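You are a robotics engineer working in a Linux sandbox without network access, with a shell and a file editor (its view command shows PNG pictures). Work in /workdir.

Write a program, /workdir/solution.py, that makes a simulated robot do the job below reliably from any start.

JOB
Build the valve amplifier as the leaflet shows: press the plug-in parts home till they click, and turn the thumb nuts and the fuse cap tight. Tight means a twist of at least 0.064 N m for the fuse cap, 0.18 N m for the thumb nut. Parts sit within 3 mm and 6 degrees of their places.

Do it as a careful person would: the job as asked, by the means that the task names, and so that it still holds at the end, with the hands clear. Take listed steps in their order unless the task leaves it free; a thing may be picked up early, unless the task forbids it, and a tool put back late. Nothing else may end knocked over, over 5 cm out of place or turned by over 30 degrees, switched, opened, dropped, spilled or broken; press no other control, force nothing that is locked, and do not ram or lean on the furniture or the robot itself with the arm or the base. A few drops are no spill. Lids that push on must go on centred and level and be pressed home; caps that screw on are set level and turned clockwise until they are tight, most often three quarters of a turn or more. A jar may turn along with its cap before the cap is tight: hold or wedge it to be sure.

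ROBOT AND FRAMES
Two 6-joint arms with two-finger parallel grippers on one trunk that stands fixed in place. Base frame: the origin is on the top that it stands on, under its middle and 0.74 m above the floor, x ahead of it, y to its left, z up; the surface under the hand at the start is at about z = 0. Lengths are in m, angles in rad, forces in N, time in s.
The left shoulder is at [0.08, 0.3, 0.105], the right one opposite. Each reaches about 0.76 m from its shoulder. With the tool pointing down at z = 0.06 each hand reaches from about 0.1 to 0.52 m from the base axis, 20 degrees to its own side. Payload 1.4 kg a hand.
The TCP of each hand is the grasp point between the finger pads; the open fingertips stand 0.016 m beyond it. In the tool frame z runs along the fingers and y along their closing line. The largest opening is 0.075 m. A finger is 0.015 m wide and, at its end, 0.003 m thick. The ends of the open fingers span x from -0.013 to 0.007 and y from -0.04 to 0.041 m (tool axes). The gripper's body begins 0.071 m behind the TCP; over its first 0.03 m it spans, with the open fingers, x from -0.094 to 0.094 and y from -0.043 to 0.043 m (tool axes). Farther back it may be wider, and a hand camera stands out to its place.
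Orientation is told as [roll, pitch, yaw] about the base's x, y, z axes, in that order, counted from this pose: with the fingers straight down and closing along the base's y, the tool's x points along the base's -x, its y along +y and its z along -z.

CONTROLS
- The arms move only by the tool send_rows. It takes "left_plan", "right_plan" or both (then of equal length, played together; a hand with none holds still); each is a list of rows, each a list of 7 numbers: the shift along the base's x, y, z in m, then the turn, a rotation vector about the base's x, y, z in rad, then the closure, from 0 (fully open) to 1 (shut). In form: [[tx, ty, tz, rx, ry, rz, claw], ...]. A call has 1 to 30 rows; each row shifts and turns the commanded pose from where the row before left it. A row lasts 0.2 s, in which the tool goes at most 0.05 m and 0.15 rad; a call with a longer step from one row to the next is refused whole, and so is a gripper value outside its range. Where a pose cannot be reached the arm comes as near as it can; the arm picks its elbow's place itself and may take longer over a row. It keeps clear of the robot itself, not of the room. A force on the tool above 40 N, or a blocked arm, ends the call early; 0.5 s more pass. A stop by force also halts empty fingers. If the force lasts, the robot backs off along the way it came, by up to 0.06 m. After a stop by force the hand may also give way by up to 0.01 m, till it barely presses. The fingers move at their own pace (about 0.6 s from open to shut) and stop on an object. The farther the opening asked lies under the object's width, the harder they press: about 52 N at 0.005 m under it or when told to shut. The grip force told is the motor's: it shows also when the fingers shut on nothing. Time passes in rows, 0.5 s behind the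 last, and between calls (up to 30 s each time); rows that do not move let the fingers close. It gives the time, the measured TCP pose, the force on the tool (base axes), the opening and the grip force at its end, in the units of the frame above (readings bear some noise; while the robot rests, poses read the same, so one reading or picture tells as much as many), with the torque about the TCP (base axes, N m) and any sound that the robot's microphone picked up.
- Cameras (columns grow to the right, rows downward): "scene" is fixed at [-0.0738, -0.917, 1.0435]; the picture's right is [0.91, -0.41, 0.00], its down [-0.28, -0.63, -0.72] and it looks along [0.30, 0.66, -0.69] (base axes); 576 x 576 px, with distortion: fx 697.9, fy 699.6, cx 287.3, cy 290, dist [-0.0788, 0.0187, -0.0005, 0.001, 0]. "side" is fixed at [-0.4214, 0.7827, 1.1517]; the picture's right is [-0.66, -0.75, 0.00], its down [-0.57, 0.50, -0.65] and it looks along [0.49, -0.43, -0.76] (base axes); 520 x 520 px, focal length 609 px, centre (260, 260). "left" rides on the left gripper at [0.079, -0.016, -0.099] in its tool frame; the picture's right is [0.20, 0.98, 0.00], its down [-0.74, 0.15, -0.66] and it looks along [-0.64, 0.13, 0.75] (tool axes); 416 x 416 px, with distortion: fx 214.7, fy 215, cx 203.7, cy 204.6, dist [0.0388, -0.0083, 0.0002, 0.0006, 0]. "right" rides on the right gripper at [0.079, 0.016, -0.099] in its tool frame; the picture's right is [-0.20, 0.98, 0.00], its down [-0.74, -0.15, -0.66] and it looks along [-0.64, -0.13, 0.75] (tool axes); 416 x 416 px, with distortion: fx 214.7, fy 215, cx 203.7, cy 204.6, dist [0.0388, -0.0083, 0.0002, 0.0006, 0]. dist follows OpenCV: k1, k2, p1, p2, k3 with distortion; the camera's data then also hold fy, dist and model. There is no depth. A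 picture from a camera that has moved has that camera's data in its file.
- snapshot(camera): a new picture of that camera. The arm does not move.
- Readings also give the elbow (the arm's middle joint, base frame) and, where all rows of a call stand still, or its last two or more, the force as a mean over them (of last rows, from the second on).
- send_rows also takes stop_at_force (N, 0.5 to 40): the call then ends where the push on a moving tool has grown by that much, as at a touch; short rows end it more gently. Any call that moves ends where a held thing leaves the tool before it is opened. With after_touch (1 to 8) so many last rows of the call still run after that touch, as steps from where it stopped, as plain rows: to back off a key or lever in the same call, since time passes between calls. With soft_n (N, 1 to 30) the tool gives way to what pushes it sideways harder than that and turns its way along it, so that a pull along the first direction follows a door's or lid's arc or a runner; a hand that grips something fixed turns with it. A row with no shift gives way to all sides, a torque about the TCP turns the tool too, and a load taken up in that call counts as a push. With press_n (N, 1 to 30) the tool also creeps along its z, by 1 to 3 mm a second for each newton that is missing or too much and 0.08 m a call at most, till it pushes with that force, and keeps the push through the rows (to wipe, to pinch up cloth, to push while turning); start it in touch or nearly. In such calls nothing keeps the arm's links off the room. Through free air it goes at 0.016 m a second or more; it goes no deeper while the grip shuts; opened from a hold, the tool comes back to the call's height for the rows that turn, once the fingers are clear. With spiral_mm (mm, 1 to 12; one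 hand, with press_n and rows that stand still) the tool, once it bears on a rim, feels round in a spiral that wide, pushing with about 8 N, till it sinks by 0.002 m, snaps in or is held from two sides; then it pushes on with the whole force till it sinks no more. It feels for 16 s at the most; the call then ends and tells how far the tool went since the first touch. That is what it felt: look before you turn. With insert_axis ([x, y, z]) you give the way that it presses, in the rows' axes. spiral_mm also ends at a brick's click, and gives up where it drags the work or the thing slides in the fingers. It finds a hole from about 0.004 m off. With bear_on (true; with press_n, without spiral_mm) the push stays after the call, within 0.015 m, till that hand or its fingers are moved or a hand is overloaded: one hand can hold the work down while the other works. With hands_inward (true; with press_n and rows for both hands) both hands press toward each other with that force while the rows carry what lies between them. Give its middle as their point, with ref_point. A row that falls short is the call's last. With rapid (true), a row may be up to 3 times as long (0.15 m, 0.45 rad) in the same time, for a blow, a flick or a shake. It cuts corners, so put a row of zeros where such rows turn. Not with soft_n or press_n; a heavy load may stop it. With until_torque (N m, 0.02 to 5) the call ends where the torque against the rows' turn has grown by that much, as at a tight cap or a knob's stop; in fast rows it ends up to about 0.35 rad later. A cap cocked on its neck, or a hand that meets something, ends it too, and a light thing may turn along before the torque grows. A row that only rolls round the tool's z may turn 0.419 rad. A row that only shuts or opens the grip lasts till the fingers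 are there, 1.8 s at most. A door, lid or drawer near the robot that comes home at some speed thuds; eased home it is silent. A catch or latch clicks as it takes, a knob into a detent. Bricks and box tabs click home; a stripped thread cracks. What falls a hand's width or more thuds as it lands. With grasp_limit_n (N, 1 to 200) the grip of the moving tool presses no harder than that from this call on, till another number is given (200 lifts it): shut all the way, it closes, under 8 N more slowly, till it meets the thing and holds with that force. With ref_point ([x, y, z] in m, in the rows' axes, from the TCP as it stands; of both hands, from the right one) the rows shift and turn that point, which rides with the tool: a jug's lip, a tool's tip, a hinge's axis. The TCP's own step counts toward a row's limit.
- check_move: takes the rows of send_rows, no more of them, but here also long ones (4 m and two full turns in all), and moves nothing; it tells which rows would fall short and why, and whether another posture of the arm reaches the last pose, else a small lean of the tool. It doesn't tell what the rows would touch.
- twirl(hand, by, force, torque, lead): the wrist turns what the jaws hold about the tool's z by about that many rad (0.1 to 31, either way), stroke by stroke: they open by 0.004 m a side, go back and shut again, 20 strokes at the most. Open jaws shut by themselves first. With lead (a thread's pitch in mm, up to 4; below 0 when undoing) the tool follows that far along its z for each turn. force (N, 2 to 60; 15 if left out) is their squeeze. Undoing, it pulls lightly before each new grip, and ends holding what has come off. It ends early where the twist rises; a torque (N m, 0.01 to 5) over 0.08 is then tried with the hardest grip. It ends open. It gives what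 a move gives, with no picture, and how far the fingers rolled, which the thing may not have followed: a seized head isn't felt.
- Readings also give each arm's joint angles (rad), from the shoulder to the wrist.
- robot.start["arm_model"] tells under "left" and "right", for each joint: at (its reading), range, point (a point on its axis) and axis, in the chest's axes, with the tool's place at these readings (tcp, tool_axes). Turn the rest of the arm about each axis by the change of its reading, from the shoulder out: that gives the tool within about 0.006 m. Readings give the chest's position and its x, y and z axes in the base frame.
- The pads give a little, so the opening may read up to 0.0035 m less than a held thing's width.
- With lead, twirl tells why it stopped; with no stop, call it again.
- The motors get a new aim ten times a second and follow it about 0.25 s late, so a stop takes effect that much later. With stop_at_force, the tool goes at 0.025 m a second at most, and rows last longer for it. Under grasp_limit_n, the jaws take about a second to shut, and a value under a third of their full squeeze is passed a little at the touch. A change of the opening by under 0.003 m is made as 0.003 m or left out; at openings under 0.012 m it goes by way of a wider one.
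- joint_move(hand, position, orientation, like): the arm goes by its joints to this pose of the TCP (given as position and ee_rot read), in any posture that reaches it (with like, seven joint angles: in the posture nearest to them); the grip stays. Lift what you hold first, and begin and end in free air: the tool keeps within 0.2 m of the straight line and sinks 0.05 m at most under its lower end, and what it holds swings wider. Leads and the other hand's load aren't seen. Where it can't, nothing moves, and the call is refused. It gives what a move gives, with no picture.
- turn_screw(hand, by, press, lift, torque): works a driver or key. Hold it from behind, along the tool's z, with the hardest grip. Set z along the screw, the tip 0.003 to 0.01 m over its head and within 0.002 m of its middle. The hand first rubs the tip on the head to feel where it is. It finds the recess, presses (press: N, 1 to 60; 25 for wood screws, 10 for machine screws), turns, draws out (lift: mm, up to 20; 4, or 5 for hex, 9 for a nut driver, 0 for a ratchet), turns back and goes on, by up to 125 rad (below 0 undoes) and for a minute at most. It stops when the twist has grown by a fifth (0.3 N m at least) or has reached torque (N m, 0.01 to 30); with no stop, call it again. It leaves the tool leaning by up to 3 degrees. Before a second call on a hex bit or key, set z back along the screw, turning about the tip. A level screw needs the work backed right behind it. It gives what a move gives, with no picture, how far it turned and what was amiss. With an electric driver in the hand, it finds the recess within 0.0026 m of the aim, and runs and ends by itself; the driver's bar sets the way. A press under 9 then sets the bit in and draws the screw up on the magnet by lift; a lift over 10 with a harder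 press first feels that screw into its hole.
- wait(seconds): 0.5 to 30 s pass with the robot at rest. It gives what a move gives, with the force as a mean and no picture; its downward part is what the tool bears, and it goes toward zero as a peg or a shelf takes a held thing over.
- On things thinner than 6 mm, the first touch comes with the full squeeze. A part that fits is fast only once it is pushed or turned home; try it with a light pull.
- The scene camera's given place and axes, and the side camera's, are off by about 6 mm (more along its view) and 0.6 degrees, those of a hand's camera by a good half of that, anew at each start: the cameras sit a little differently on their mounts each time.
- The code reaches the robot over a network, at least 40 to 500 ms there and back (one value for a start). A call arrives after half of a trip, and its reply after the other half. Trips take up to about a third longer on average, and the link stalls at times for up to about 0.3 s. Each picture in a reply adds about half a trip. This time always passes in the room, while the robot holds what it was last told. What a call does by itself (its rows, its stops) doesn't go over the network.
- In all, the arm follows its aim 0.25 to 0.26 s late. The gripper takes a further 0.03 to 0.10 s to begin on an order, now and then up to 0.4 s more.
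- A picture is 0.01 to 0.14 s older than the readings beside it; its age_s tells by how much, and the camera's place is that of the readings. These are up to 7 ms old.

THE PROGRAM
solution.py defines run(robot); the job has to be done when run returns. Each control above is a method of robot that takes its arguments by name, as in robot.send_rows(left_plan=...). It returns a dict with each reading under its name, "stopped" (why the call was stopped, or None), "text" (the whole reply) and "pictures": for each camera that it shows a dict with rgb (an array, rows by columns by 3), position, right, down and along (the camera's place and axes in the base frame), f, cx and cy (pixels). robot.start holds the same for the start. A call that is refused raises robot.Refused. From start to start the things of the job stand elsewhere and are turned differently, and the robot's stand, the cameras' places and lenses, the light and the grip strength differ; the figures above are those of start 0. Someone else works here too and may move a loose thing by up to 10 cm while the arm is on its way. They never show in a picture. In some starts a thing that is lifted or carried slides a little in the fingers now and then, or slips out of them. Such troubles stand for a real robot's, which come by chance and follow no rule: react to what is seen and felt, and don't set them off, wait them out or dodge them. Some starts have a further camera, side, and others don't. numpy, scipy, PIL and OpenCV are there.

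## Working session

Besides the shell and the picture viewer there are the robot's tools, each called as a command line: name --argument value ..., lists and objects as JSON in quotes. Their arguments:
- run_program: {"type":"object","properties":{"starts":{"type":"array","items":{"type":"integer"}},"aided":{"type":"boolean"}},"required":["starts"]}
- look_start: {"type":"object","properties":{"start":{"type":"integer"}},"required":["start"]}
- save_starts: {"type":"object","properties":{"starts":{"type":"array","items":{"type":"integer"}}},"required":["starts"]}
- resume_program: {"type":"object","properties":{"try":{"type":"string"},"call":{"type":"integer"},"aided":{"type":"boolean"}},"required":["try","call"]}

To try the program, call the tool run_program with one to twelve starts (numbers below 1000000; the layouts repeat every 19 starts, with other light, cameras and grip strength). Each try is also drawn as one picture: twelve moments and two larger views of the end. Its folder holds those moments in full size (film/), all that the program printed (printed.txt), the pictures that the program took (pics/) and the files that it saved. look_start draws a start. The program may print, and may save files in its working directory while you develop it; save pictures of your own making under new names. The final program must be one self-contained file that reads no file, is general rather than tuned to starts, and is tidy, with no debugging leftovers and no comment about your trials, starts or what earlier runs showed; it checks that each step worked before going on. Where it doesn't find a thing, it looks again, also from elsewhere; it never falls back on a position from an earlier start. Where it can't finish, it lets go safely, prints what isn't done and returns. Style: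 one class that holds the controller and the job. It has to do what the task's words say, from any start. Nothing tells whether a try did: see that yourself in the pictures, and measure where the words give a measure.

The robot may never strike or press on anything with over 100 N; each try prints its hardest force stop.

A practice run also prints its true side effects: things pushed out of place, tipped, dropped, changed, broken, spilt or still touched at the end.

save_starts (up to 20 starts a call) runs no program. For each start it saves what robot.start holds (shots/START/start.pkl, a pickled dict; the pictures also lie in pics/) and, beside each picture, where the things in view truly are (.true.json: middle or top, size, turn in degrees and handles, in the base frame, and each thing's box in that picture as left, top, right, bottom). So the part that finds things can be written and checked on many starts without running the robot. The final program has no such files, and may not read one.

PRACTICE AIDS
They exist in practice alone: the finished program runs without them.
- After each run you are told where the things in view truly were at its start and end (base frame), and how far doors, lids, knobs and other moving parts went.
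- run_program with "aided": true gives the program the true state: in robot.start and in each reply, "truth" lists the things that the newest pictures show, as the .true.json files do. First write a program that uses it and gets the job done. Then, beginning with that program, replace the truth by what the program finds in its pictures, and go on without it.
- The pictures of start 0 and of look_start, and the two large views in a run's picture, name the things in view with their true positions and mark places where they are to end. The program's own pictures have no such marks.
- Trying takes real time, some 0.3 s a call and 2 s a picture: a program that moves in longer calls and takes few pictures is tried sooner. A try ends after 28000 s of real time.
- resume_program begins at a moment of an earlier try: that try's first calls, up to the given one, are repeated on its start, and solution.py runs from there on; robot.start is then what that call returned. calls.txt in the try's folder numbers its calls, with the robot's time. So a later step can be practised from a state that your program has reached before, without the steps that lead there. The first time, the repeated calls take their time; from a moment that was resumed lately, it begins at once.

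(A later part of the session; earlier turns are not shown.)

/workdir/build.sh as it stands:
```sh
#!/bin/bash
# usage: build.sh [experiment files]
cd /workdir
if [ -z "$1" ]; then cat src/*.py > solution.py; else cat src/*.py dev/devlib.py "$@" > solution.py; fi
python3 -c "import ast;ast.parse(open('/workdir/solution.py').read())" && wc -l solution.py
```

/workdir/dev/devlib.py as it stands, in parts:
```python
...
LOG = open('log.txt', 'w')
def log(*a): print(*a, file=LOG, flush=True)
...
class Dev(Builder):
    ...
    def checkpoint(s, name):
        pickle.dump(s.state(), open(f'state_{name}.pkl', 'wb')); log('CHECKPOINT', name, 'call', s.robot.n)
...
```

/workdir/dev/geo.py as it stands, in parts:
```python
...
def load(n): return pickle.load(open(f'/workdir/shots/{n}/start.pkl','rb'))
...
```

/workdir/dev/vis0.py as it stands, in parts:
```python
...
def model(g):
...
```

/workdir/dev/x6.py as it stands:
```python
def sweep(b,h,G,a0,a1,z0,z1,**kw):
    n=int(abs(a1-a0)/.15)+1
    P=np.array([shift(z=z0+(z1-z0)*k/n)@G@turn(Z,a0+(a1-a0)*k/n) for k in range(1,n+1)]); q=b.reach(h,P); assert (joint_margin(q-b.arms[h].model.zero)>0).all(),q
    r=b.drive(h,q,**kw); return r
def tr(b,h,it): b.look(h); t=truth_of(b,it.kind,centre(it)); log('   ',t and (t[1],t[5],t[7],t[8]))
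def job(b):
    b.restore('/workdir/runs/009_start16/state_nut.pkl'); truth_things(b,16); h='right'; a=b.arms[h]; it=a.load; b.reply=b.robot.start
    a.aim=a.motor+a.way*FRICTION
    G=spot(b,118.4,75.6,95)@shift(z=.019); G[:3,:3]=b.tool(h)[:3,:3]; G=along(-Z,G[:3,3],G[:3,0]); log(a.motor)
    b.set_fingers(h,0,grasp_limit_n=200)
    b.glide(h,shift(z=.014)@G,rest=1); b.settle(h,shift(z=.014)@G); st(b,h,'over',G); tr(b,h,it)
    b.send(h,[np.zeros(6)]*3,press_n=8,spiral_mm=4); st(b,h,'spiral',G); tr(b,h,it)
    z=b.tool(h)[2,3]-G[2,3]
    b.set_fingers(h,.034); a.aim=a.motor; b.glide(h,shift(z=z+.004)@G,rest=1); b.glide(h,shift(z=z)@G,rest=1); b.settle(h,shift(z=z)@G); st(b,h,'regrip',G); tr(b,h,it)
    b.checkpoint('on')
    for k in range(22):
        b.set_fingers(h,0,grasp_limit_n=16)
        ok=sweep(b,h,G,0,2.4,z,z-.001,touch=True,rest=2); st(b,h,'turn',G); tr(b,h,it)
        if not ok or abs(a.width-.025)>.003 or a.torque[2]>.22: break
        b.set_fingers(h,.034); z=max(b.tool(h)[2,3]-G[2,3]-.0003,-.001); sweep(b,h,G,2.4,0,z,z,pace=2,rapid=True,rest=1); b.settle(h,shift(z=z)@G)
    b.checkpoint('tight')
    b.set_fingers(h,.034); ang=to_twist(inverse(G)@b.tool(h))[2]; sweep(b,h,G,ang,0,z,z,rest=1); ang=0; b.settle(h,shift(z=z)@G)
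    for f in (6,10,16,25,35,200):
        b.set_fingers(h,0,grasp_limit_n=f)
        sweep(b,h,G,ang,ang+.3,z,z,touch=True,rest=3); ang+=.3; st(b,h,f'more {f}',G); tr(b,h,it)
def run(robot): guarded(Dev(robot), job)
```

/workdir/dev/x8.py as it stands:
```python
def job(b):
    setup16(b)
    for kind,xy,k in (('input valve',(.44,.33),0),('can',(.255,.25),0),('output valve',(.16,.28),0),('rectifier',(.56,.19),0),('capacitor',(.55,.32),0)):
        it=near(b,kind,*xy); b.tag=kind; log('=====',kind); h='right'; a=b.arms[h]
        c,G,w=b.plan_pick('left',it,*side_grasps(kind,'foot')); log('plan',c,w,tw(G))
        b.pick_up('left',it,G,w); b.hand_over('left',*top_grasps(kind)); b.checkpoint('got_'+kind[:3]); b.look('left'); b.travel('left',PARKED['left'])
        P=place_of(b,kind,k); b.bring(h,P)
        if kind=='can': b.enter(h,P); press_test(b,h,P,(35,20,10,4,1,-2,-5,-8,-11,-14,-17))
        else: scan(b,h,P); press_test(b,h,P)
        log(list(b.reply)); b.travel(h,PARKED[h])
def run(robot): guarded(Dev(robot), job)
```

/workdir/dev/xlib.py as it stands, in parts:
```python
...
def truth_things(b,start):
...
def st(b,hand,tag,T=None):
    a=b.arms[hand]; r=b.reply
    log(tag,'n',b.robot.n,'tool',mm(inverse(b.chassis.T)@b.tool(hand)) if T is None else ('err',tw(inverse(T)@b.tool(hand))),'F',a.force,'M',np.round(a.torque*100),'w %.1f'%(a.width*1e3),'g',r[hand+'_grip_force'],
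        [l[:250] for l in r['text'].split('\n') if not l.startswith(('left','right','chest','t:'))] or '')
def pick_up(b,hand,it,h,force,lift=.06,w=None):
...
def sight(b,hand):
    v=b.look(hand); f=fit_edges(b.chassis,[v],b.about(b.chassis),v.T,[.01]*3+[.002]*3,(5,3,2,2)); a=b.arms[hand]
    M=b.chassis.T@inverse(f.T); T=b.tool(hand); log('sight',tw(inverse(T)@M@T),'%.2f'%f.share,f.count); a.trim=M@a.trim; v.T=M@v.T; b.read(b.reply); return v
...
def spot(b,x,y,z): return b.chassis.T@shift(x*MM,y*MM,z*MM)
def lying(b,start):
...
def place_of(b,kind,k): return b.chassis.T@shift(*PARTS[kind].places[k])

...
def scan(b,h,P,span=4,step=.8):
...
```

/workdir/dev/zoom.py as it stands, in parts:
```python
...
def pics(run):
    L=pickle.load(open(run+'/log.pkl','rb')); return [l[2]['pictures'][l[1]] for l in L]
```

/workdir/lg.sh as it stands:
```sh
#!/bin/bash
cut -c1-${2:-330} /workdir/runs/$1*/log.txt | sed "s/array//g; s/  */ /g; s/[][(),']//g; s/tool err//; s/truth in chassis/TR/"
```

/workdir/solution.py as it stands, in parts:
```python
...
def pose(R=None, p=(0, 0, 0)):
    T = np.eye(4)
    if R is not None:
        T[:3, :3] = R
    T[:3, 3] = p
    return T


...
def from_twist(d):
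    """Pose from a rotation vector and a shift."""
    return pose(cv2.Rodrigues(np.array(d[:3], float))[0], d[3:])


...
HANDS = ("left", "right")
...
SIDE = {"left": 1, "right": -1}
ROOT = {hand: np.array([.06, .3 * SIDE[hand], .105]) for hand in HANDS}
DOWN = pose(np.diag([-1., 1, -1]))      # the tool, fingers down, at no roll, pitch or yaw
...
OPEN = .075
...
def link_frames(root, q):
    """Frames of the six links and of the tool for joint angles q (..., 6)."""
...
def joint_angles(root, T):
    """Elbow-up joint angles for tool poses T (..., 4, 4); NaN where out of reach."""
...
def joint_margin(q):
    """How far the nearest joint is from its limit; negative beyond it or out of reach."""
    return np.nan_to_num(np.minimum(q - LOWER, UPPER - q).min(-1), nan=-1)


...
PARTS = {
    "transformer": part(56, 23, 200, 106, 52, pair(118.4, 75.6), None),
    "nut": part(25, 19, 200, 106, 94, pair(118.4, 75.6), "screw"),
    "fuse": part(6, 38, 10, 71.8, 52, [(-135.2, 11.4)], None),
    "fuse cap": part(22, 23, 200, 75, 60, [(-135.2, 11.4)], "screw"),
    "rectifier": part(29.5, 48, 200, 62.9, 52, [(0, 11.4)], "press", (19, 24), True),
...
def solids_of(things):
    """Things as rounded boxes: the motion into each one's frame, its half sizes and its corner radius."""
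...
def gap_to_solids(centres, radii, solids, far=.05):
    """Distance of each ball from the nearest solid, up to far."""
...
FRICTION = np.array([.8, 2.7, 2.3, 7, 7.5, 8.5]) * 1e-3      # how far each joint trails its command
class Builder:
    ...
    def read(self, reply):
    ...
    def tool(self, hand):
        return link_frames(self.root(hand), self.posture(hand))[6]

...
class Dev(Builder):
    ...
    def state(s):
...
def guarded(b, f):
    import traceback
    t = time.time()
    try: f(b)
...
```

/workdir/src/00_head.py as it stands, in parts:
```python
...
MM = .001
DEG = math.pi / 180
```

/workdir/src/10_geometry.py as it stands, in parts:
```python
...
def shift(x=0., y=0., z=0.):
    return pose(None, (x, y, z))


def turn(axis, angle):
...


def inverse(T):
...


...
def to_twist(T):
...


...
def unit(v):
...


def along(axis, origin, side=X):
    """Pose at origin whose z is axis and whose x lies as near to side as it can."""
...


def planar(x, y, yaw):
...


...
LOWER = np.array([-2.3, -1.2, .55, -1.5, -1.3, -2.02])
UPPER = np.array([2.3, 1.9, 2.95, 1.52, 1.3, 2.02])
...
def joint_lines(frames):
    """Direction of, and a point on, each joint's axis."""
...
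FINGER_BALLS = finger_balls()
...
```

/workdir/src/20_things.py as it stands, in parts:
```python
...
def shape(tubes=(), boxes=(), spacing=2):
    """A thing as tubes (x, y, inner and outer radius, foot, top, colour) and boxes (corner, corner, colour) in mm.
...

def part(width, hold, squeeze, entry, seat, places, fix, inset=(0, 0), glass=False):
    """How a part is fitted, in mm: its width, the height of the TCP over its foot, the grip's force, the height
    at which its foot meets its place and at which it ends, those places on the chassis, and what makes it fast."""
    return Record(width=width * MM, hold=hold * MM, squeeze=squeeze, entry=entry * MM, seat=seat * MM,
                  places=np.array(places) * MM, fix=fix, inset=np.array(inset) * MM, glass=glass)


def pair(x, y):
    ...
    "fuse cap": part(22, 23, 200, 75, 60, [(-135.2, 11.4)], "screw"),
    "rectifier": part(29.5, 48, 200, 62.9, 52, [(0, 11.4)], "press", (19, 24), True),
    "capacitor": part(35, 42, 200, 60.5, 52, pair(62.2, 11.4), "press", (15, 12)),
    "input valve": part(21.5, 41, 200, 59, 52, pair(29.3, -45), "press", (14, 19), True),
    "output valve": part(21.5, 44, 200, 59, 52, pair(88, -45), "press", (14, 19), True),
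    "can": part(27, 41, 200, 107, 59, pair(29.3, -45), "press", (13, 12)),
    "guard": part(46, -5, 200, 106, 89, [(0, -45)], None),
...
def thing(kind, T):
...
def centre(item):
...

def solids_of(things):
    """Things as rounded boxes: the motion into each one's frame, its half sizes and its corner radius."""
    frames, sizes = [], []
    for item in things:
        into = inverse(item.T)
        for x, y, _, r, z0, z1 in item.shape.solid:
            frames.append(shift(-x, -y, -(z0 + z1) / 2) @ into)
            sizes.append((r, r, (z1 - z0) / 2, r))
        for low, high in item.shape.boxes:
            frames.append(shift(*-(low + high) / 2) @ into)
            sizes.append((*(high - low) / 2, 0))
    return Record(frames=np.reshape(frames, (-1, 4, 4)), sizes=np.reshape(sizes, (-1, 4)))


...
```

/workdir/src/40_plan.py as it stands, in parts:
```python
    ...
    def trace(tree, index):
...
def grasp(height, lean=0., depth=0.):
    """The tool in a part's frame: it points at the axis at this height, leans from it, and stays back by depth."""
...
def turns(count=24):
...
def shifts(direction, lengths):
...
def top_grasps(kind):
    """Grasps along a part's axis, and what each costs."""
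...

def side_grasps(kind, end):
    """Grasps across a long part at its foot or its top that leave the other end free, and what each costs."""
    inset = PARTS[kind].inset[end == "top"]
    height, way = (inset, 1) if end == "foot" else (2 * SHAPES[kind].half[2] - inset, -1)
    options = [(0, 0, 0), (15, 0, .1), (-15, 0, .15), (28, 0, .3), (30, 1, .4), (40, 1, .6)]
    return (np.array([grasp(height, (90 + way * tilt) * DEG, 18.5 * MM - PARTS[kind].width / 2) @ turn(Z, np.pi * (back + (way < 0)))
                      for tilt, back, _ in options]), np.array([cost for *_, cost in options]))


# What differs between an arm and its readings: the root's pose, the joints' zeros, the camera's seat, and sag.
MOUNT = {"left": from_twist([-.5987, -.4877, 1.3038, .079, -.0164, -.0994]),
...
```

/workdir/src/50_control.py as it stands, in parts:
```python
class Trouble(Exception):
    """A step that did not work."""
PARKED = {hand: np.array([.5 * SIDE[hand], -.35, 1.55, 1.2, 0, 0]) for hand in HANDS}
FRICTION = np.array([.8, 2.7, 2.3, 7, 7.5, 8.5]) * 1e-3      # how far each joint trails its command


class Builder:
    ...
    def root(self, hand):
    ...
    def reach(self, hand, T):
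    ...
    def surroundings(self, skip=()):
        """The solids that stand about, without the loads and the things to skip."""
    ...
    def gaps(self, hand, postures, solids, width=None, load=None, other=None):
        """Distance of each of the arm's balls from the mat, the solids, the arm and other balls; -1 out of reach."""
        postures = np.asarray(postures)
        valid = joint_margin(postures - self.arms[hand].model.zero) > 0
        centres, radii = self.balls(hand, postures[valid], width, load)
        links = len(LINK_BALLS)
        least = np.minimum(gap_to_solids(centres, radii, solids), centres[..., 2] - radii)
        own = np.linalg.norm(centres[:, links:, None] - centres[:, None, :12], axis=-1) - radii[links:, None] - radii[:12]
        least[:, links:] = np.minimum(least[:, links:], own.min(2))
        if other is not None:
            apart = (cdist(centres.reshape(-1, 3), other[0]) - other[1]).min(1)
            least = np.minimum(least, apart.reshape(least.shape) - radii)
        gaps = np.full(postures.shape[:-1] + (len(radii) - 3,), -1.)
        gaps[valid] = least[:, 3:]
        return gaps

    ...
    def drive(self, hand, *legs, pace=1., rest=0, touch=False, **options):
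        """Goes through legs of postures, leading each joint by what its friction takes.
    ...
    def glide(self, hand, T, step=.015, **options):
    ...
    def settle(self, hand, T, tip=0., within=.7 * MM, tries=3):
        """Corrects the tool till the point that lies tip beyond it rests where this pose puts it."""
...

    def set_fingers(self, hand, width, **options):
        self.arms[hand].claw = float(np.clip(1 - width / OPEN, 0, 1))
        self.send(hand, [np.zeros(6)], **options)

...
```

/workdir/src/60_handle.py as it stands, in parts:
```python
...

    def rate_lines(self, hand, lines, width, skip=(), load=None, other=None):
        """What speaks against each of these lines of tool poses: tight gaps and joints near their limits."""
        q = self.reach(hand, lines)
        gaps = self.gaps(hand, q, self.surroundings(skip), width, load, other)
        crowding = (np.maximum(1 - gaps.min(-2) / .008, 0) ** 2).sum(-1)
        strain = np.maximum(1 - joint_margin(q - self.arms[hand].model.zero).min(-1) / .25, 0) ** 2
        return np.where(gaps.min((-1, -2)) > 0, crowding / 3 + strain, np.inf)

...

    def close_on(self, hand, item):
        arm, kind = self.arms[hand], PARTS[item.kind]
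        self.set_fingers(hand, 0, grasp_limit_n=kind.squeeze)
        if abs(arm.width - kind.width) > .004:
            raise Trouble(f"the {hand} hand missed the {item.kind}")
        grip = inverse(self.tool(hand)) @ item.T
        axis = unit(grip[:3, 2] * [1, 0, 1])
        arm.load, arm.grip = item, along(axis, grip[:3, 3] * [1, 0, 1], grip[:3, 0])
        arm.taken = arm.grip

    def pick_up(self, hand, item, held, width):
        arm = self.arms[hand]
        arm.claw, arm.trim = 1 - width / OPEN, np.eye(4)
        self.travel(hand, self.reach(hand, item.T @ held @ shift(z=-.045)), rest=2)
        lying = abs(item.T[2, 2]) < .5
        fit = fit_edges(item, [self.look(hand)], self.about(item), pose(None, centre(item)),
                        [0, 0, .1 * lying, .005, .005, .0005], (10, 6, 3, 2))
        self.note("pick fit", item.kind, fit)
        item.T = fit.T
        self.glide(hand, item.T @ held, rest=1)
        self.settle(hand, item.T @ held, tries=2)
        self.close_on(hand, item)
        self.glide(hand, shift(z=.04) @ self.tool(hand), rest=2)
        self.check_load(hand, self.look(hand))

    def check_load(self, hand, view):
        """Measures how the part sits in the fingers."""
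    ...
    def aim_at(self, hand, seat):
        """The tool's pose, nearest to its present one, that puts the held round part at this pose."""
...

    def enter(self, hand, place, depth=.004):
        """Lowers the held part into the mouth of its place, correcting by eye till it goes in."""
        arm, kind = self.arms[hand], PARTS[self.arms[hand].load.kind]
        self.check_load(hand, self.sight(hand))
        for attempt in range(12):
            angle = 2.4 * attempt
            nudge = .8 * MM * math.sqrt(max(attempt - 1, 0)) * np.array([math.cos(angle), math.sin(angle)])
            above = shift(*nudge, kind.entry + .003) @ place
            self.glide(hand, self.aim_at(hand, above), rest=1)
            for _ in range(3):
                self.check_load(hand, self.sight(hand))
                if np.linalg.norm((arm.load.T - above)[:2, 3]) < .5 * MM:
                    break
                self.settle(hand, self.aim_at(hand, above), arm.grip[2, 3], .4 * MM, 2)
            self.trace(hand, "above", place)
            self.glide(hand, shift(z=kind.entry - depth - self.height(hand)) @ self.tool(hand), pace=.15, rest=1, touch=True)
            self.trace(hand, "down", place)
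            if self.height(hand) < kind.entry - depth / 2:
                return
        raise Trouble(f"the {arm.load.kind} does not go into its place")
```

resume_program --try "006_start16" --call 45 --aided true

```text
start 16: the program ran to its end; ended at 94 s after 0 calls; force stops 0; side effects: none; picture: runs/017_start16/film.png
truly, at the start (base frame, m): amplifier chassis middle [0.32, -0.07, 0.055], turned -90.0 degrees; output transformer middle [0.49, -0.052, 0.021], turned 141.0 degrees; output transformer middle [0.357, -0.348, 0.021], turned -149.0 degrees; valve guard middle [0.299, -0.487, 0.017], turned -2.0 degrees; rectifier valve middle [0.563, 0.187, 0.015], turned 36.0 degrees; fuse cap middle [0.473, -0.336, 0.012], turned -5.0 degrees; input valve middle [0.286, 0.122, 0.011], turned -26.0 degrees; output valve middle [0.506, 0.06, 0.011], turned -174.0 degrees; screening can middle [0.085, 0.066, 0.013], turned 81.0 degrees; capacitor middle [0.547, 0.323, 0.018], turned 151.0 degrees; fluted knob middle [0.46, -0.554, 0.01], turned 18.0 degrees; thumb nut middle [0.436, -0.41, 0.007], turned -96.0 degrees; thumb nut middle [0.529, -0.34, 0.007], turned 152.0 degrees; input valve middle [0.443, 0.329, 0.011], turned 43.0 degrees; output valve middle [0.163, 0.283, 0.011], turned 133.0 degrees; screening can middle [0.255, 0.249, 0.013], turned -44.0 degrees
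truly, at the end (base frame, m): amplifier chassis middle [0.32, -0.07, 0.055], turned -90.0 degrees; output transformer middle [0.49, -0.052, 0.021], turned 141.0 degrees; output transformer middle [0.357, -0.348, 0.021], turned -149.0 degrees; valve guard middle [0.299, -0.487, 0.017], turned -2.0 degrees; rectifier valve middle [0.563, 0.187, 0.015], turned 36.0 degrees; fuse cap middle [0.473, -0.336, 0.012], turned -5.0 degrees; input valve middle [0.286, 0.122, 0.011], turned -26.0 degrees; output valve middle [0.506, 0.06, 0.011], turned -174.0 degrees; screening can middle [0.085, 0.066, 0.013], turned 81.0 degrees; capacitor middle [0.547, 0.323, 0.018], turned 151.0 degrees; fluted knob middle [0.46, -0.554, 0.01], turned 18.0 degrees; thumb nut middle [0.436, -0.41, 0.007], turned -96.0 degrees; thumb nut middle [0.529, -0.34, 0.007], turned 152.0 degrees; input valve middle [0.443, 0.329, 0.011], turned 43.0 degrees; output valve middle [0.163, 0.283, 0.011], turned 133.0 degrees; screening can middle [0.255, 0.249, 0.013], turned -44.0 degrees
Traceback (most recent call last):
  File "solution.py", line 1211, in guarded
    try: f(b)
         ~^^^
  File "solution.py", line 1316, in job
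    c,G,w=b.plan_pick('left',it,*side_grasps(kind,'foot')); log('plan',c,w,tw(G))
                                 ~~~~~~~~~~~^^^^^^^^^^^^^
  File "solution.py", line 674, in side_grasps
    return (np.array([grasp(height, (90 + way * tilt) * DEG, 18.5 * MM - PARTS[kind].width / 2) @ turn(Z, np.pi * (back + (way < 0)))
                      ~~~~~^^^^^^^^^^^^^^^^^^^^^^^^^^^^^^^^^^^^^^^^^^^^^^^^^^^^^^^^^^^^^^^^^^^^
  File "solution.py", line 635, in grasp
    return shift(z=height) @ turn(Y, lean) @ DOWN @ shift(z=-depth)
           ~~~~~^^^^^^^^^^
  File "solution.py", line 28, in shift
    return pose(None, (x, y, z))
  File "solution.py", line 23, in pose
    T[:3, 3] = p
    ~^^^^^^^
ValueError: setting an array element with a sequence. The requested array would exceed the maximum number of dimension of 1.
wall 0 cpu 0 calls 0 pics 0
```

```bash
cd /workdir; sed -i 's/inset\[end == "top"\]/inset[int(end == "top")]/' src/40_plan.py
cat > dev/mock.py <<'EOF'
# runs solution.py's job on a kinematic stand-in; usage: mock.py [state.pkl]
import sys,os,pickle
os.makedirs('/tmp/mock',exist_ok=True); os.chdir('/tmp/mock')
exec(open('/workdir/solution.py').read())
class Mock:
    def __init__(s,start=16):
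        d=pickle.load(open(f'/workdir/shots/{start}/start.pkl','rb')); s.pics=d['pictures']; s.b=None; s.t=0; s.rows=0
        s.q={h:np.array([0,.433,1.274,1.426,0,0.]) for h in HANDS}; s.cmd=dict(s.q); s.w={h:OPEN for h in HANDS}; s.start={**s.out(),'pictures':s.pics}
    def out(s,text=''):
        o=dict(stopped=None,text=text,t=s.t,pictures={},truth=None)
        for h,q in s.q.items():
            k=-SIDE[h]; T=link_frames(pose(None,ROOT[h]),q)[6]
            o.update({h+'_joint angles':[k*q[0],q[1],0,q[2],q[3],np.pi/2-k*q[4],k*q[5]],h+'_position':T[:3,3],h+'_ee_rot':Rotation.from_matrix(T[:3,:3]@DOWN[:3,:3].T).as_euler('xyz'),
                      h+'_width':s.w[h],h+'_contact_force':[0,0,0.],h+'_ft_torque':[0,0,0.],h+'_grip_force':0})
        return o
    def send_rows(s,left_plan=None,right_plan=None,**kw):
        for h,rows in (('left',left_plan),('right',right_plan)):
            if not rows: continue
            assert len(rows)<=30; k=3 if kw.get('rapid') else 1
            T=link_frames(pose(None,ROOT[h]),s.cmd[h])[6]
            for r in rows:
                assert np.linalg.norm(r[:3])<=.05*k and np.linalg.norm(r[3:6])<=.15*k and 0<=r[6]<=1,r
                T=pose(from_twist([*r[3:6],0,0,0])[:3,:3]@T[:3,:3],T[:3,3]+r[:3]); q=joint_angles(pose(None,ROOT[h]),T)
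                if joint_margin(q)<-.06: print('MOCK out of range',h,q)
                if np.isnan(q).any(): continue
                s.cmd[h]=q; s.q[h]=np.clip(s.q[h],q-FRICTION,q+FRICTION)
            w=OPEN*(1-rows[-1][6]); s.t+=.2*len(rows)+.8
            if w<.001:
                if s.w[h]>.001 and not s.b.arms[h].load:
                    p=s.b.tool(h)[:3,3]; t=min([t for t in s.b.things if t.kind in PARTS],key=lambda t:gap_to_solids(p[None],0,solids_of([t]),1.)[0]); s.w[h]=PARTS[t.kind].width
                elif s.b.arms[h].load: s.w[h]=PARTS[s.b.arms[h].load.kind].width
            else: s.w[h]=w
        return s.out('heard: snap')
    def snapshot(s,camera):
        o=s.out(); o['pictures']={camera:{**s.pics[camera],'rgb':s.pics[camera]['rgb']*0}}; return o
    def wait(s,seconds): return s.out()
def sync(m,b):
    for h,a in b.arms.items(): m.q[h]=a.motor.copy(); m.cmd[h]=a.aim.copy(); m.w[h]=a.width
if __name__=='__main__':
    m=Mock(); b=Dev(m); m.b=b; old=b.restore
    def restore(p): old(p); sync(m,b)
    b.restore=restore; guarded(b,job); print('sim time %.0f'%m.t)
EOF
./build.sh dev/xlib.py dev/x8.py; python3 dev/mock.py; grep "plan\|====" /tmp/mock/log.txt
```

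```text
1322 solution.py
wall 1 cpu 2 calls 102 pics 10
sim time 132
===== input valve
plan 2.05428705393116 0.035500000000000004 [-90.   -0.  155.9   6.7   0.   10.1]
===== canTraceback (most recent call last):
  File "<string>", line 1211, in guarded
  File "<string>", line 1316, in job
  File "<string>", line 1181, in tw
  File "<string>", line 45, in to_twist
TypeError: 'NoneType' object is not subscriptable
```

```bash
cd /workdir; python3 - <<'EOF'
import json,glob,numpy as np
for s in range(19):
    L=[]
    for f in glob.glob(f'shots/{s}/pics/*.true.json'):
        for t in json.load(open(f))['things']:
            if not any(t['name']==u['name'] and np.linalg.norm(np.subtract(t['centre'],u['centre']))<.003 for u in L): L.append(t)
    out=[]
    for t in L:
        c=np.array(t['centre'][:2]); d=min([c-[.06,.3],c-[.06,-.3]],key=np.linalg.norm); r=np.linalg.norm(d)
        if (r>.49 or r<.2) and 'chassis' not in t['name']:
            a=(t['yaw']+(90 if 'put valve' in t['name'] else 0)-np.degrees(np.arctan2(d[1],d[0]))+90)%180-90
            out.append('%s %.2f'%(t['name'].replace(' valve','')[-9:],r)+(' a%.0f'%a if t['tilt']>45 else ''))
    print(s,len(L),'; '.join(out))
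EOF
```

```text
0 16 output 0.16 a-69; capacitor 0.50 a-50; output 0.54 a75
1 16 rectifier 0.16 a15; uted knob 0.54; input 0.15 a-67; output 0.17 a-79
2 16 ansformer 0.52; fuse cap 0.20; thumb nut 0.15; output 0.58 a0
3 16 ansformer 0.51; fuse cap 0.19; input 0.16 a84; output 0.59 a-85; ening can 0.14 a-62
4 16 ansformer 0.51; fuse cap 0.13; output 0.17 a-75; capacitor 0.56 a-33; thumb nut 0.16; input 0.11 a62; output 0.11 a-87
5 16 ansformer 0.60; lve guard 0.50; rectifier 0.19 a-26; output 0.18 a-33; capacitor 0.55 a-32; thumb nut 0.19
6 16 ansformer 0.57; rectifier 0.49 a-71; fuse cap 0.15; input 0.50 a-46; uted knob 0.13; ening can 0.51 a-70
7 16 ansformer 0.53; input 0.19 a-44; uted knob 0.18; output 0.57 a83
8 16 ansformer 0.51; rectifier 0.11 a87; input 0.50 a67; output 0.63 a57
9 16 thumb nut 0.54; input 0.17 a67; output 0.10 a52
10 16 capacitor 0.54 a23; thumb nut 0.13; output 0.11 a81
11 16 rectifier 0.56 a87; fuse cap 0.11; input 0.08 a-90; capacitor 0.53 a-10
12 16 rectifier 0.15 a-27; ening can 0.16 a55; capacitor 0.54 a46; uted knob 0.18; thumb nut 0.13; ening can 0.15 a-82
13 16 ening can 0.12 a-19; capacitor 0.53 a-81; output 0.16 a-89
14 16 ansformer 0.61; lve guard 0.55; rectifier 0.57 a62; capacitor 0.51 a81; input 0.16 a-44
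15 16 ansformer 0.58; ening can 0.49 a44; thumb nut 0.20; output 0.18 a-17
16 16 ansformer 0.50; rectifier 0.52 a49; output 0.51 a-56; output 0.10 a52
17 16 ansformer 0.57; output 0.57 a82; ening can 0.13 a28; capacitor 0.16 a80; uted knob 0.16
18 16 ansformer 0.52; rectifier 0.52 a-63; input 0.19 a82; ening can 0.20 a-53; capacitor 0.10 a-63; input 0.20 a-2
```

```bash
cd /workdir; python3 - <<'EOF'
import pickle
d=pickle.load(open('shots/16/start.pkl','rb'))
m=d['arm_model']['right']
print(m.keys() if hasattr(m,'keys') else type(m))
for j in m['joints']: print(j)
print([k for k in d])
EOF
```

```text
dict_keys(['at', 'range', 'point', 'axis', 'slides', 'tcp', 'tool_axes'])Traceback (most recent call last):
  File "<stdin>", line 5, in <module>
KeyError: 'joints'
```

```bash
cd /workdir; python3 - <<'EOF'
import pickle
d=pickle.load(open('shots/16/start.pkl','rb'))
for h in ('right','left'):
    m=d['arm_model'][h]; print(m['range'])
print([k for k in d])
EOF
```

```text
[[-2.58309, 3.01942], [-1.53589, 2.05949], [0.0, 0.0], [0.03491, 3.05433], [-1.53589, 1.53589], [0.03491, 3.10669], [-2.05949, 2.05949]]
[[-2.58309, 3.01942], [-1.53589, 2.05949], [0.0, 0.0], [0.03491, 3.05433], [-1.53589, 1.53589], [0.03491, 3.10669], [-2.05949, 2.05949]]
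['stopped', 'text', 't', 'left_position', 'left_ee_rot', 'left_contact_force', 'left_ft_torque', 'left_width', 'left_grip_force', 'left_joint angles', 'left_elbow', 'right_position', 'right_ee_rot', 'right_contact_force', 'right_ft_torque', 'right_width', 'right_grip_force', 'right_joint angles', 'right_elbow', 'chest position', 'chest axes', 'pictures', 'arm_model']
```

```bash
cd /workdir; python3 - <<'EOF'
s=open('src/40_plan.py').read()
a=s.index('def side_grasps'); b=s.index('# What differs between an arm')
s=s[:a]+'''def side_grasps(heights, tilts, rolls):
    """Grasps across a lying part, whose x is up, and what each costs. A tilt is an angle and whether the hand is turned round."""
    options = list(itertools.product(heights, tilts, rolls))
    return (np.array([turn(Z, roll * DEG) @ grasp(height, (90 + tilt) * DEG) @ turn(Z, np.pi * back)
                      for height, (tilt, back), roll in options]),
            np.array([(tilt / 50) ** 2 + (roll / 20) ** 2 for _, (tilt, _), roll in options]))


def fitting_grasps(item):
    """Grasps from which a part gets to its place: from above where it stands, by its foot where it lies."""
    if lies(item):
        return side_grasps([PARTS[item.kind].inset], [(0, 0), (15, 0), (-15, 0), (28, 0), (30, 1), (40, 1)], (0, -10, 10))
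    grasps, costs = top_grasps(item.kind)
    return (turns()[:, None] @ grasps).reshape(-1, 4, 4), np.tile(costs, 24)


def any_grasps(item):
    """Grasps that are good enough to move a part to a better spot."""
    middle = item.shape.middle[2]
    if lies(item):
        heights = middle + (middle - 14 * MM) * np.array([0, -.5, .5, -1, 1])
        grasps, costs = side_grasps(heights, itertools.product(range(-40, 41, 10), (0, 1)), range(-32, 33, 8))
        return grasps, costs + np.repeat(abs(heights - middle) * 15, len(costs) // 5)
    leans = np.arange(-40, 41, 10)
    grasps = np.array([grasp(max(middle, 2 * middle - 16 * MM), lean * DEG, 4 * MM) for lean in leans])
    return (turns()[:, None] @ grasps).reshape(-1, 4, 4), np.tile((leans / 35) ** 2, 24)


def clear_of_mat(tools, width):
    """How far each tool pose has to stay back for its fingers to clear the mat."""
    fingers = FINGER_BALLS[:9] + [0, width / 2, 0, 0]
    fingers = np.vstack([fingers, fingers * [1, -1, 1, 1]])
    lowest = (tools[:, 2, :3] @ fingers[:, :3].T - fingers[:, 3]).min(1) + tools[:, 2, 3]
    return np.maximum(1.5 * MM - lowest, 0) / -tools[:, 2, 2]


'''+s[b:]
open('src/40_plan.py','w').write(s)
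s=open('src/20_things.py').read()
s=s.replace('inset=(0, 0), glass','inset=13, glass').replace('np.array(inset) * MM','inset * MM').replace('(19, 24), True','19, True').replace('(14, 19), True','14, True').replace('(15, 12))','15)').replace(', (13, 12))',')')
s=s.replace('''def solids_of(things):''','''def lies(item):
    return abs(item.T[2, 2]) < .7


def solids_of(things):''')
open('src/20_things.py','w').write(s)
s=open('src/60_handle.py').read()
a=s.index('    def rate_lines'); b=s.index('    def close_on')
s=s[:a]+'''    def rate_lines(self, hand, lines, width, skip=(), load=None):
        """What speaks against each of these lines of tool poses: tight gaps and joints near their limits."""
        q = self.reach(hand, lines)
        room = joint_margin(q - self.arms[hand].model.zero).min(-1)
        rates = np.full(len(lines), np.inf)
        gaps = self.gaps(hand, q[room > 0], self.surroundings(skip), width, load, floor=-.006).min(-2)
        crowding = (np.maximum(1 - gaps / .008, 0) ** 2).sum(-1) / 3
        rates[room > 0] = np.where(gaps.min(-1) > 0, crowding + np.maximum(1 - room[room > 0] / .25, 0) ** 2, np.inf)
        return rates

    def plan_pick(self, hand, item, grasps, costs):
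        """The best way to take a thing from where it is: its cost, the grasp and the opening."""
        best = Record(hand=hand, cost=np.inf)
        for spare, cost in ((.022, 0), (.014, .3), (.008, .9)):
            if cost < best.cost:
                width = min(PARTS[item.kind].width + spare, OPEN)
                back = clear_of_mat(item.T @ grasps, width)
                held = grasps @ shifts(-Z, back)
                rates = costs + cost + np.where(back < .0135, (np.maximum(back - .007, 0) / .005) ** 2, np.inf)
                some = np.nonzero(rates < best.cost)[0]
                rates[some] += self.rate_lines(hand, (item.T @ held[some])[:, None] @ shifts(-Z, (0, .015, .045)), width, [item])
                if rates.min() < best.cost:
                    best = Record(hand=hand, cost=rates.min(), held=held[rates.argmin()], width=width)
        return best

'''+s[b:]
s=s.replace('''    def pick_up(self, hand, item, held, width):
        arm = self.arms[hand]
''','''    def pick_up(self, item, plan):
        hand, held, width, arm = plan.hand, plan.held, plan.width, self.arms[plan.hand]
''')
open('src/60_handle.py','w').write(s)
s=open('src/50_control.py').read()
s=s.replace('load=None, other=None):\n        """Distance of each','load=None, other=None, floor=0.):\n        """Distance of each')
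s=s.replace('''        least = np.minimum(gap_to_solids(centres, radii, solids), centres[..., 2] - radii)
''','''        least = np.minimum(gap_to_solids(centres, radii, solids), centres[..., 2] - radii - floor * (radii < .005))
''')
open('src/50_control.py','w').write(s)
EOF
cat > /tmp/a.py <<'EOF'
__name__='x'; exec(open('/workdir/dev/mock.py').read())
for S in range(19):
    m=Mock(S); b=Dev(m); m.b=b
    c=json.load(open(f'/workdir/shots/{S}/pics/000_scene.true.json'))['things'][0]
    b.chassis=thing('chassis',planar(*c['centre'][:2],c['yaw']*DEG)); b.things.append(b.chassis); P=lying(b,S); b.things+=P; out=[]; t0=time.time()
    for it in P:
        if it.kind=='guard': continue
        f=min(b.plan_pick(h,it,*fitting_grasps(it)).cost for h in HANDS)
        if f>1.5:
            a=min([b.plan_pick(h,it,*any_grasps(it)) for h in HANDS],key=lambda p:p.cost); r=min(np.hypot(*(centre(it)-ROOT[h])[:2]) for h in HANDS)
            if a.cost>1.8: out.append('%s r%.2f %.1f'%(it.kind,r,a.cost))
    fit=[]
    for k,K in PARTS.items():
        if k=='guard': continue
        for p in K.places:
            lines=shifts(Z,np.linspace(K.seat,K.entry+.014,3))@(b.chassis.T@shift(*p)@turns(36)@grasp(K.hold))[:,None]
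            r=min(b.rate_lines(h,lines,K.width+.012,P).min() for h in HANDS)
            if r>1.: fit.append('%s %.1f'%(k,r))
    print(S,'%.0fs'%(time.time()-t0),out,'FIT',fit)
EOF
./build.sh dev/xlib.py dev/x8.py; python3 /tmp/a.py
```

```text
1359 solution.py
0 1s [] FIT []
1 0s [] FIT []
2 0s [] FIT []
3 1s ['output valve r0.59 3.5'] FIT ['transformer inf', 'nut inf']
4 1s [] FIT []
5 0s [] FIT []
6 0s [] FIT ['transformer inf']
7 0s [] FIT []
8 0s ['output valve r0.63 3.1'] FIT []
9 1s [] FIT []
10 1s [] FIT ['transformer inf', 'nut inf', 'fuse inf']
11 1s [] FIT ['transformer inf']
12 1s [] FIT ['transformer inf', 'nut inf']
13 1s [] FIT ['transformer inf']
14 0s [] FIT []
15 0s [] FIT ['transformer inf', 'nut inf', 'fuse 1.3']
16 0s [] FIT ['transformer inf']
17 0s [] FIT []
18 1s [] FIT []
```

```bash
cd /workdir; cat > /tmp/a.py <<'EOF'
__name__='x'; exec(open('/workdir/dev/mock.py').read())
for S in range(19):
    m=Mock(S); b=Dev(m); m.b=b
    c=json.load(open(f'/workdir/shots/{S}/pics/000_scene.true.json'))['things'][0]
    b.chassis=thing('chassis',planar(*c['centre'][:2],c['yaw']*DEG)); b.things.append(b.chassis)
    fit=[]
    for k,K in PARTS.items():
        if k=='guard': continue
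        for p in K.places:
            P=b.chassis.T@shift(*p); res={}
            for lean in (0,-5,5,-10,10,-15,15,-20,20):
                lines=shifts(Z,np.linspace(K.seat,K.entry+.012,3))@(P@turns(36)@grasp(K.hold,lean*DEG))[:,None]
                res[lean]=min(b.rate_lines(h,lines,K.width+.012).min() for h in HANDS)
            if res[0]>.9 or (K.fix=='screw' and 0): fit.append('%s r%.2f %s'%(k[:6],min(np.hypot(*(P[:3,3]-ROOT[h])[:2]) for h in HANDS),[(l,round(v,1)) for l,v in res.items() if v<9][:3]))
            if K.fix=='screw':
                n=max((joint_margin(b.reach(h,P@turns(72)@shift(z=K.entry+K.hold)@DOWN))>.01).sum() for h in HANDS)*5
                if n<150: fit.append('%s arc %d'%(k,n))
    for p in pair(145.4,-45):
        P=b.chassis.T@shift(p[0]*MM,p[1]*MM); n=max((joint_margin(b.reach(h,P@turns(72)@shift(z=.125)@DOWN))>.01).sum() for h in HANDS)*5
        if n<150: fit.append('gnut arc %d'%n)
    print(S,str(fit).replace('np.float64',''))
EOF
python3 /tmp/a.py
```

```text
0 ['gnut arc 0']
1 ['gnut arc 0']
2 ['nut arc 125']
3 ['transf r0.44 [(5, (0.9)), (10, (0.4)), (-15, (0.1))]', 'nut r0.44 [(5, (0.8)), (10, (0.4)), (-15, (0.1))]', 'nut arc 0']
4 []
5 []
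6 ['transf r0.42 [(5, (0.6)), (-10, (0.4)), (10, (0.3))]', 'nut arc 60']
7 []
8 ['nut arc 100']
9 []
10 ['transf r0.45 [(10, (0.7)), (-15, (0.3)), (15, (0.3))]', 'nut r0.45 [(5, (0.9)), (10, (0.5)), (-15, (0.2))]', 'nut arc 0', 'fuse r0.45 [(5, (1.0)), (-10, (1.2)), (10, (0.8))]', 'fuse c r0.45 [(0, (0.9)), (5, (0.5)), (-10, (0.4))]', 'fuse cap arc 55', 'gnut arc 0']
11 ['transf r0.42 [(5, (0.6)), (-10, (0.4)), (10, (0.3))]', 'nut arc 60']
12 ['transf r0.44 [(10, (0.6)), (-15, (0.1)), (15, (0.2))]', 'nut r0.44 [(5, (0.9)), (10, (0.4)), (-15, (0.1))]', 'nut arc 0', 'fuse r0.42 [(0, (0.9)), (-5, (1.3)), (5, (0.6))]', 'gnut arc 90']
13 ['transf r0.42 [(5, (0.6)), (-10, (0.4)), (10, (0.3))]', 'nut arc 60']
14 []
15 ['transf r0.48 [(-20, (0.2)), (20, (0.6))]', 'nut arc 130', 'nut r0.48 [(15, (0.9)), (-20, (0.1)), (20, (0.4))]', 'nut arc 0', 'fuse r0.44 [(0, (1.2)), (5, (0.8)), (-10, (0.7))]', 'fuse cap arc 85', 'gnut arc 90']
16 ['transf r0.42 [(5, (0.6)), (-10, (0.4)), (10, (0.3))]', 'nut r0.42 [(0, (0.9)), (5, (0.5)), (-10, (0.3))]', 'nut arc 60']
17 ['can r0.37 [(0, (0.9)), (5, (0.5)), (-10, (0.2))]']
18 ['nut arc 140']
```

```bash
cd /workdir; python3 - <<'EOF'
s=open('dev/x6.py').read()
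a=s.index('def job')
open('dev/xlib.py','a').write(s[:a])
open('dev/x6.py','w').write('''def job(b):
    b.restore('/workdir/runs/009_start16/state_nut.pkl'); truth_things(b,16); h='right'; a=b.arms[h]; it=a.load; a.taken=a.grip; b.tag='nut'
    a.aim=a.motor+a.way*FRICTION; P=place_of(b,'nut',0)
    b.set_fingers(h,0,grasp_limit_n=200); scan(b,h,P,3,.6); b.checkpoint('best')
    b.glide(h,shift(z=.098-b.height(h))@b.tool(h),pace=.15,rest=1,touch=True); b.trace(h,'down',P)
    G=along(-Z,P[:3,3]+[0,0,.095+.019],b.tool(h)[:3,0]); z=b.tool(h)[2,3]-G[2,3]
    if b.height(h)>.103: return
    b.set_fingers(h,.034); a.aim=a.motor; b.glide(h,shift(z=z+.004)@G,rest=1); b.glide(h,shift(z=z)@G,rest=1); b.settle(h,shift(z=z)@G); st(b,h,'regrip',G); tr(b,h,it)
    b.checkpoint('on')
    for k in range(22):
        b.set_fingers(h,0,grasp_limit_n=16)
        ok=sweep(b,h,G,0,2.4,z,z-.001,touch=True,rest=2); st(b,h,'turn',G); tr(b,h,it)
        if not ok or abs(a.width-.025)>.003 or a.torque[2]>.22: break
        b.set_fingers(h,.034); z=max(b.tool(h)[2,3]-G[2,3]-.0003,-.001); sweep(b,h,G,2.4,0,z,z,pace=2,rapid=True,rest=1); b.settle(h,shift(z=z)@G)
    b.checkpoint('tight')
    b.set_fingers(h,.034); ang=to_twist(inverse(G)@b.tool(h))[2]; sweep(b,h,G,ang,0,z,z,rest=1); ang=0; b.settle(h,shift(z=z)@G)
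    for f in (6,10,16,25,35,200):
        b.set_fingers(h,0,grasp_limit_n=f)
        sweep(b,h,G,ang,ang+.3,z,z,touch=True,rest=3); ang+=.3; st(b,h,f'more {f}',G); tr(b,h,it)
def run(robot): guarded(Dev(robot), job)
''')
EOF
./build.sh dev/xlib.py dev/x6.py; python3 dev/mock.py
```

```text
1373 solution.py
wall 1 cpu 2 calls 213 pics 32
sim time 341
```

resume_program --try "009_start16" --call 84 --aided true

```text
start 16: the program ran to its end; ended at 239 s after 98 calls; force stops 0; side effects: kit nut0 is still touched; picture: runs/018_start16/film.png
truly, at the start (base frame, m): amplifier chassis middle [0.32, -0.07, 0.055], turned -90.0 degrees; output transformer middle [0.49, -0.052, 0.021], turned 141.0 degrees; output transformer middle [0.357, -0.348, 0.021], turned -149.0 degrees; valve guard middle [0.299, -0.487, 0.017], turned -2.0 degrees; rectifier valve middle [0.563, 0.187, 0.015], turned 36.0 degrees; fuse cap middle [0.473, -0.336, 0.012], turned -5.0 degrees; input valve middle [0.286, 0.122, 0.011], turned -26.0 degrees; output valve middle [0.506, 0.06, 0.011], turned -174.0 degrees; screening can middle [0.085, 0.066, 0.013], turned 81.0 degrees; capacitor middle [0.547, 0.323, 0.018], turned 151.0 degrees; fluted knob middle [0.46, -0.554, 0.01], turned 18.0 degrees; thumb nut middle [0.436, -0.41, 0.007], turned -96.0 degrees; thumb nut middle [0.529, -0.34, 0.007], turned 152.0 degrees; input valve middle [0.443, 0.329, 0.011], turned 43.0 degrees; output valve middle [0.163, 0.283, 0.011], turned 133.0 degrees; screening can middle [0.255, 0.249, 0.013], turned -44.0 degrees
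truly, at the end (base frame, m): amplifier chassis middle [0.32, -0.07, 0.055], turned -90.0 degrees; output transformer middle [0.49, -0.052, 0.021], turned 141.0 degrees; output transformer middle [0.395, -0.189, 0.073], turned -120.0 degrees; valve guard middle [0.299, -0.487, 0.017], turned -2.0 degrees; rectifier valve middle [0.563, 0.187, 0.015], turned 36.0 degrees; fuse cap middle [0.473, -0.336, 0.012], turned -5.0 degrees; input valve middle [0.286, 0.122, 0.011], turned -26.0 degrees; output valve middle [0.506, 0.06, 0.011], turned -174.0 degrees; screening can middle [0.085, 0.066, 0.013], turned 81.0 degrees; capacitor middle [0.547, 0.323, 0.018], turned 151.0 degrees; fluted knob middle [0.46, -0.554, 0.01], turned 18.0 degrees; thumb nut middle [0.392, -0.189, 0.113], turned 15.0 degrees; thumb nut middle [0.529, -0.34, 0.007], turned 152.0 degrees; input valve middle [0.443, 0.329, 0.011], turned 43.0 degrees; output valve middle [0.163, 0.283, 0.011], turned 133.0 degrees; screening can middle [0.255, 0.249, 0.013], turned -44.0 degrees
wall 73 cpu 1 calls 98 pics 4
```

```bash
cd /workdir; ./lg.sh 018 260
```

```text
 sight right  0.1 0. -0. -0.3 0.4 -1.4 0.69 657
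 in hand nut  0. -0.3 -0. 0.8 -0.2 -0.6 0.63 43
 sight right -0. -0. -0. 0.1 -0.3 0.1 0.69 634
 in hand nut  0. -0.3 -0. 0.8 -0.2 -0.6 0.72 43
above n 4 mid  -0.5 0.3 117.  TR  1.6 -0.6 119.  0 15.0 F -0.2 -0.8 1.1 M 3. 9. 3. w 24.5 
scan 0 -2.7-0.6:-2.2 -2.4-0.9:-4.5 -1.6-0.2:-2.0 -0.00.1:-2.8 0.1-0.9:-1.9 -0.71.4:-2.1 1.7-0.9:-2.0 0.6-0.1:-2.7 2.1-0.3:-2.4 2.9-0.4:-2.3 3.3-0.3:-2.5
scan 1 -2.6-1.8:-2.9 -3.5-3.3:-2.9 -2.8-2.5:-2.4 0.3-1.9:-4.7 0.1-2.4:-4.4 -1.6-3.0:-0.7 1.1-2.6:-2.3 1.2-3.2:-1.6 0.2-2.4:-2.5 3.1-1.5:-2.8 3.2-3.1:-2.5
best n 96 mid  -1.5 -2.1 115.9 TR  -0.4 -2.6 118.  1 15.0 F 0.6 1.7 0.5 M 1. 5. 0. w 24.5 
CHECKPOINT best call 96
down n 98 mid  -0.2 -1.5 110.3 TR  0.6 -3.6 113.  0 15.0 F  3.8 3.1 11.  M 5. 5. 2. w 24.5 
```

```bash
cd /workdir; python3 - <<'EOF'
s=open('src/50_control.py').read()
s=s.replace('''      # how far each joint trails its command
''','''      # how far each joint trails its command
STIFFNESS = np.array([450, 450, 450, 10, 10, 10])            # N m per radian
''')
s=s.replace('''    def set_fingers(''','''    def bear(self, hand, T, force, pace=.15):
        """Goes to a pose with the joints led so far that the held part's foot pushes with this force there."""
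        q = self.reach(hand, T)
        if np.isnan(q).any():
            raise Trouble(f"out of the {hand} arm's reach")
        axes, points = joint_lines(link_frames(self.root(hand), q))
        lead = np.cross(axes, (T @ self.arms[hand].grip)[:3, 3] - points) @ force / STIFFNESS
        return self.drive(hand, [np.clip(q + lead, LOWER - .01, UPPER + .01) ], pace=pace, rest=1, touch=True)

    def set_fingers(''')
open('src/50_control.py','w').write(s)
s=open('src/60_handle.py').read()
a=s.index('    def enter(')
s=s[:a]+'''    def feel_in(self, hand, mouth, reach=.0025, push=10):
        """Sets the held part down beside the mouth of its place, and slides it to and fro till it drops in."""
        arm, T = self.arms[hand], self.aim_at(hand, mouth)
        ahead = unit(T[:3, 0] * [1, 1, 0])
        across, spot = np.cross(Z, ahead), -reach * ahead
        self.glide(hand, pose(None, spot + .003 * Z) @ T, rest=1)
        level = 0.
        for _ in range(4):
            self.bear(hand, pose(None, spot + level * Z) @ T, -push * Z)
            level, before = self.height(hand) - mouth[2, 3], level
            if level < -.0045:
                return True
            if level > before - .8 * MM:
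                break
        pulls = [2., 2.]
        for count in range(16):
            side = (0, .5, -.5, -1, 0, 1, 1.5, .5, -.7, -1.5, -2, -1, 1, 2, 2.5, -2.5)[count] * MM
            spot = (-1) ** count * reach * (1 + count / 24) * ahead + side * across
            start = (arm.load.T - mouth)[:3, 3] * [1, 1, 0]
            way = unit(spot - start)
            self.bear(hand, pose(None, spot + level * Z) @ T, pulls[count % 2] * way - push * Z, pace=.2)
            end = (arm.load.T - mouth)[:3, 3]
            self.slid(count, pulls[count % 2], end @ ahead, end @ across, end[2] - level)
            if end[2] < level - 1.6 * MM:
                return True
            pulls[count % 2] = np.clip(pulls[count % 2] + 300 * (spot - end) @ way, 0, 8)
        return False
'''
open('src/60_handle.py','w').write(s)
EOF
cat >> dev/devlib.py <<'EOF'
def _slid(s, count, pull, x, y, z): print('[%.1fN %.1f %.1f %.1f]' % (pull, x * 1e3, y * 1e3, z * 1e3), end='', file=LOG, flush=True)
Dev.slid = _slid
EOF
cat > dev/x9.py <<'EOF'
def job(b):
    b.restore('/workdir/runs/009_start16/state_nut.pkl'); truth_things(b,16); h='right'; a=b.arms[h]; it=a.load; a.taken=a.grip; b.tag='nut'
    a.aim=a.motor+a.way*FRICTION; P=place_of(b,'nut',0); K=PARTS['nut']
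    b.set_fingers(h,0,grasp_limit_n=200)
    for k in range(8):
        b.glide(h,b.aim_at(h,shift(z=K.entry+.008)@P),rest=1); b.check_load(h,b.sight(h))
        e=b.random.normal(size=2)*.0006
        ok=b.feel_in(h,shift(*e,K.entry)@P); log(); b.trace(h,str(ok),P)
        if k==7: break
        b.glide(h,b.aim_at(h,shift(z=b.height(h)-P[2,3])@P),pace=.3,touch=True); b.glide(h,shift(z=K.entry+.006-b.height(h))@b.tool(h),pace=.4)
    b.checkpoint('in')
def run(robot): guarded(Dev(robot), job)
EOF
./build.sh dev/xlib.py dev/x9.py; python3 dev/mock.py
```

```text
1384 solution.py
wall 1 cpu 2 calls 47 pics 8
sim time 54
```

resume_program --try "009_start16" --call 84 --aided true

```text
start 16: the program ran to its end; ended at 229 s after 81 calls; force stops 0; side effects: kit nut0 is still touched; picture: runs/019_start16/film.png
truly, at the start (base frame, m): amplifier chassis middle [0.32, -0.07, 0.055], turned -90.0 degrees; output transformer middle [0.49, -0.052, 0.021], turned 141.0 degrees; output transformer middle [0.357, -0.348, 0.021], turned -149.0 degrees; valve guard middle [0.299, -0.487, 0.017], turned -2.0 degrees; rectifier valve middle [0.563, 0.187, 0.015], turned 36.0 degrees; fuse cap middle [0.473, -0.336, 0.012], turned -5.0 degrees; input valve middle [0.286, 0.122, 0.011], turned -26.0 degrees; output valve middle [0.506, 0.06, 0.011], turned -174.0 degrees; screening can middle [0.085, 0.066, 0.013], turned 81.0 degrees; capacitor middle [0.547, 0.323, 0.018], turned 151.0 degrees; fluted knob middle [0.46, -0.554, 0.01], turned 18.0 degrees; thumb nut middle [0.436, -0.41, 0.007], turned -96.0 degrees; thumb nut middle [0.529, -0.34, 0.007], turned 152.0 degrees; input valve middle [0.443, 0.329, 0.011], turned 43.0 degrees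; output valve middle [0.163, 0.283, 0.011], turned 133.0 degrees; screening can middle [0.255, 0.249, 0.013], turned -44.0 degrees
truly, at the end (base frame, m): amplifier chassis middle [0.32, -0.07, 0.055], turned -90.0 degrees; output transformer middle [0.49, -0.052, 0.021], turned 141.0 degrees; output transformer middle [0.396, -0.188, 0.073], turned -120.0 degrees; valve guard middle [0.299, -0.487, 0.017], turned -2.0 degrees; rectifier valve middle [0.563, 0.187, 0.015], turned 36.0 degrees; fuse cap middle [0.473, -0.336, 0.012], turned -5.0 degrees; input valve middle [0.286, 0.122, 0.011], turned -26.0 degrees; output valve middle [0.506, 0.06, 0.011], turned -174.0 degrees; screening can middle [0.085, 0.066, 0.013], turned 81.0 degrees; capacitor middle [0.547, 0.323, 0.018], turned 151.0 degrees; fluted knob middle [0.46, -0.554, 0.01], turned 18.0 degrees; thumb nut middle [0.395, -0.188, 0.109], turned 14.0 degrees; thumb nut middle [0.529, -0.34, 0.007], turned 152.0 degrees; input valve middle [0.443, 0.329, 0.011], turned 43.0 degrees; output valve middle [0.163, 0.283, 0.011], turned 133.0 degrees; screening can middle [0.255, 0.249, 0.013], turned -44.0 degrees
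wall 107 cpu 1 calls 81 pics 16
```

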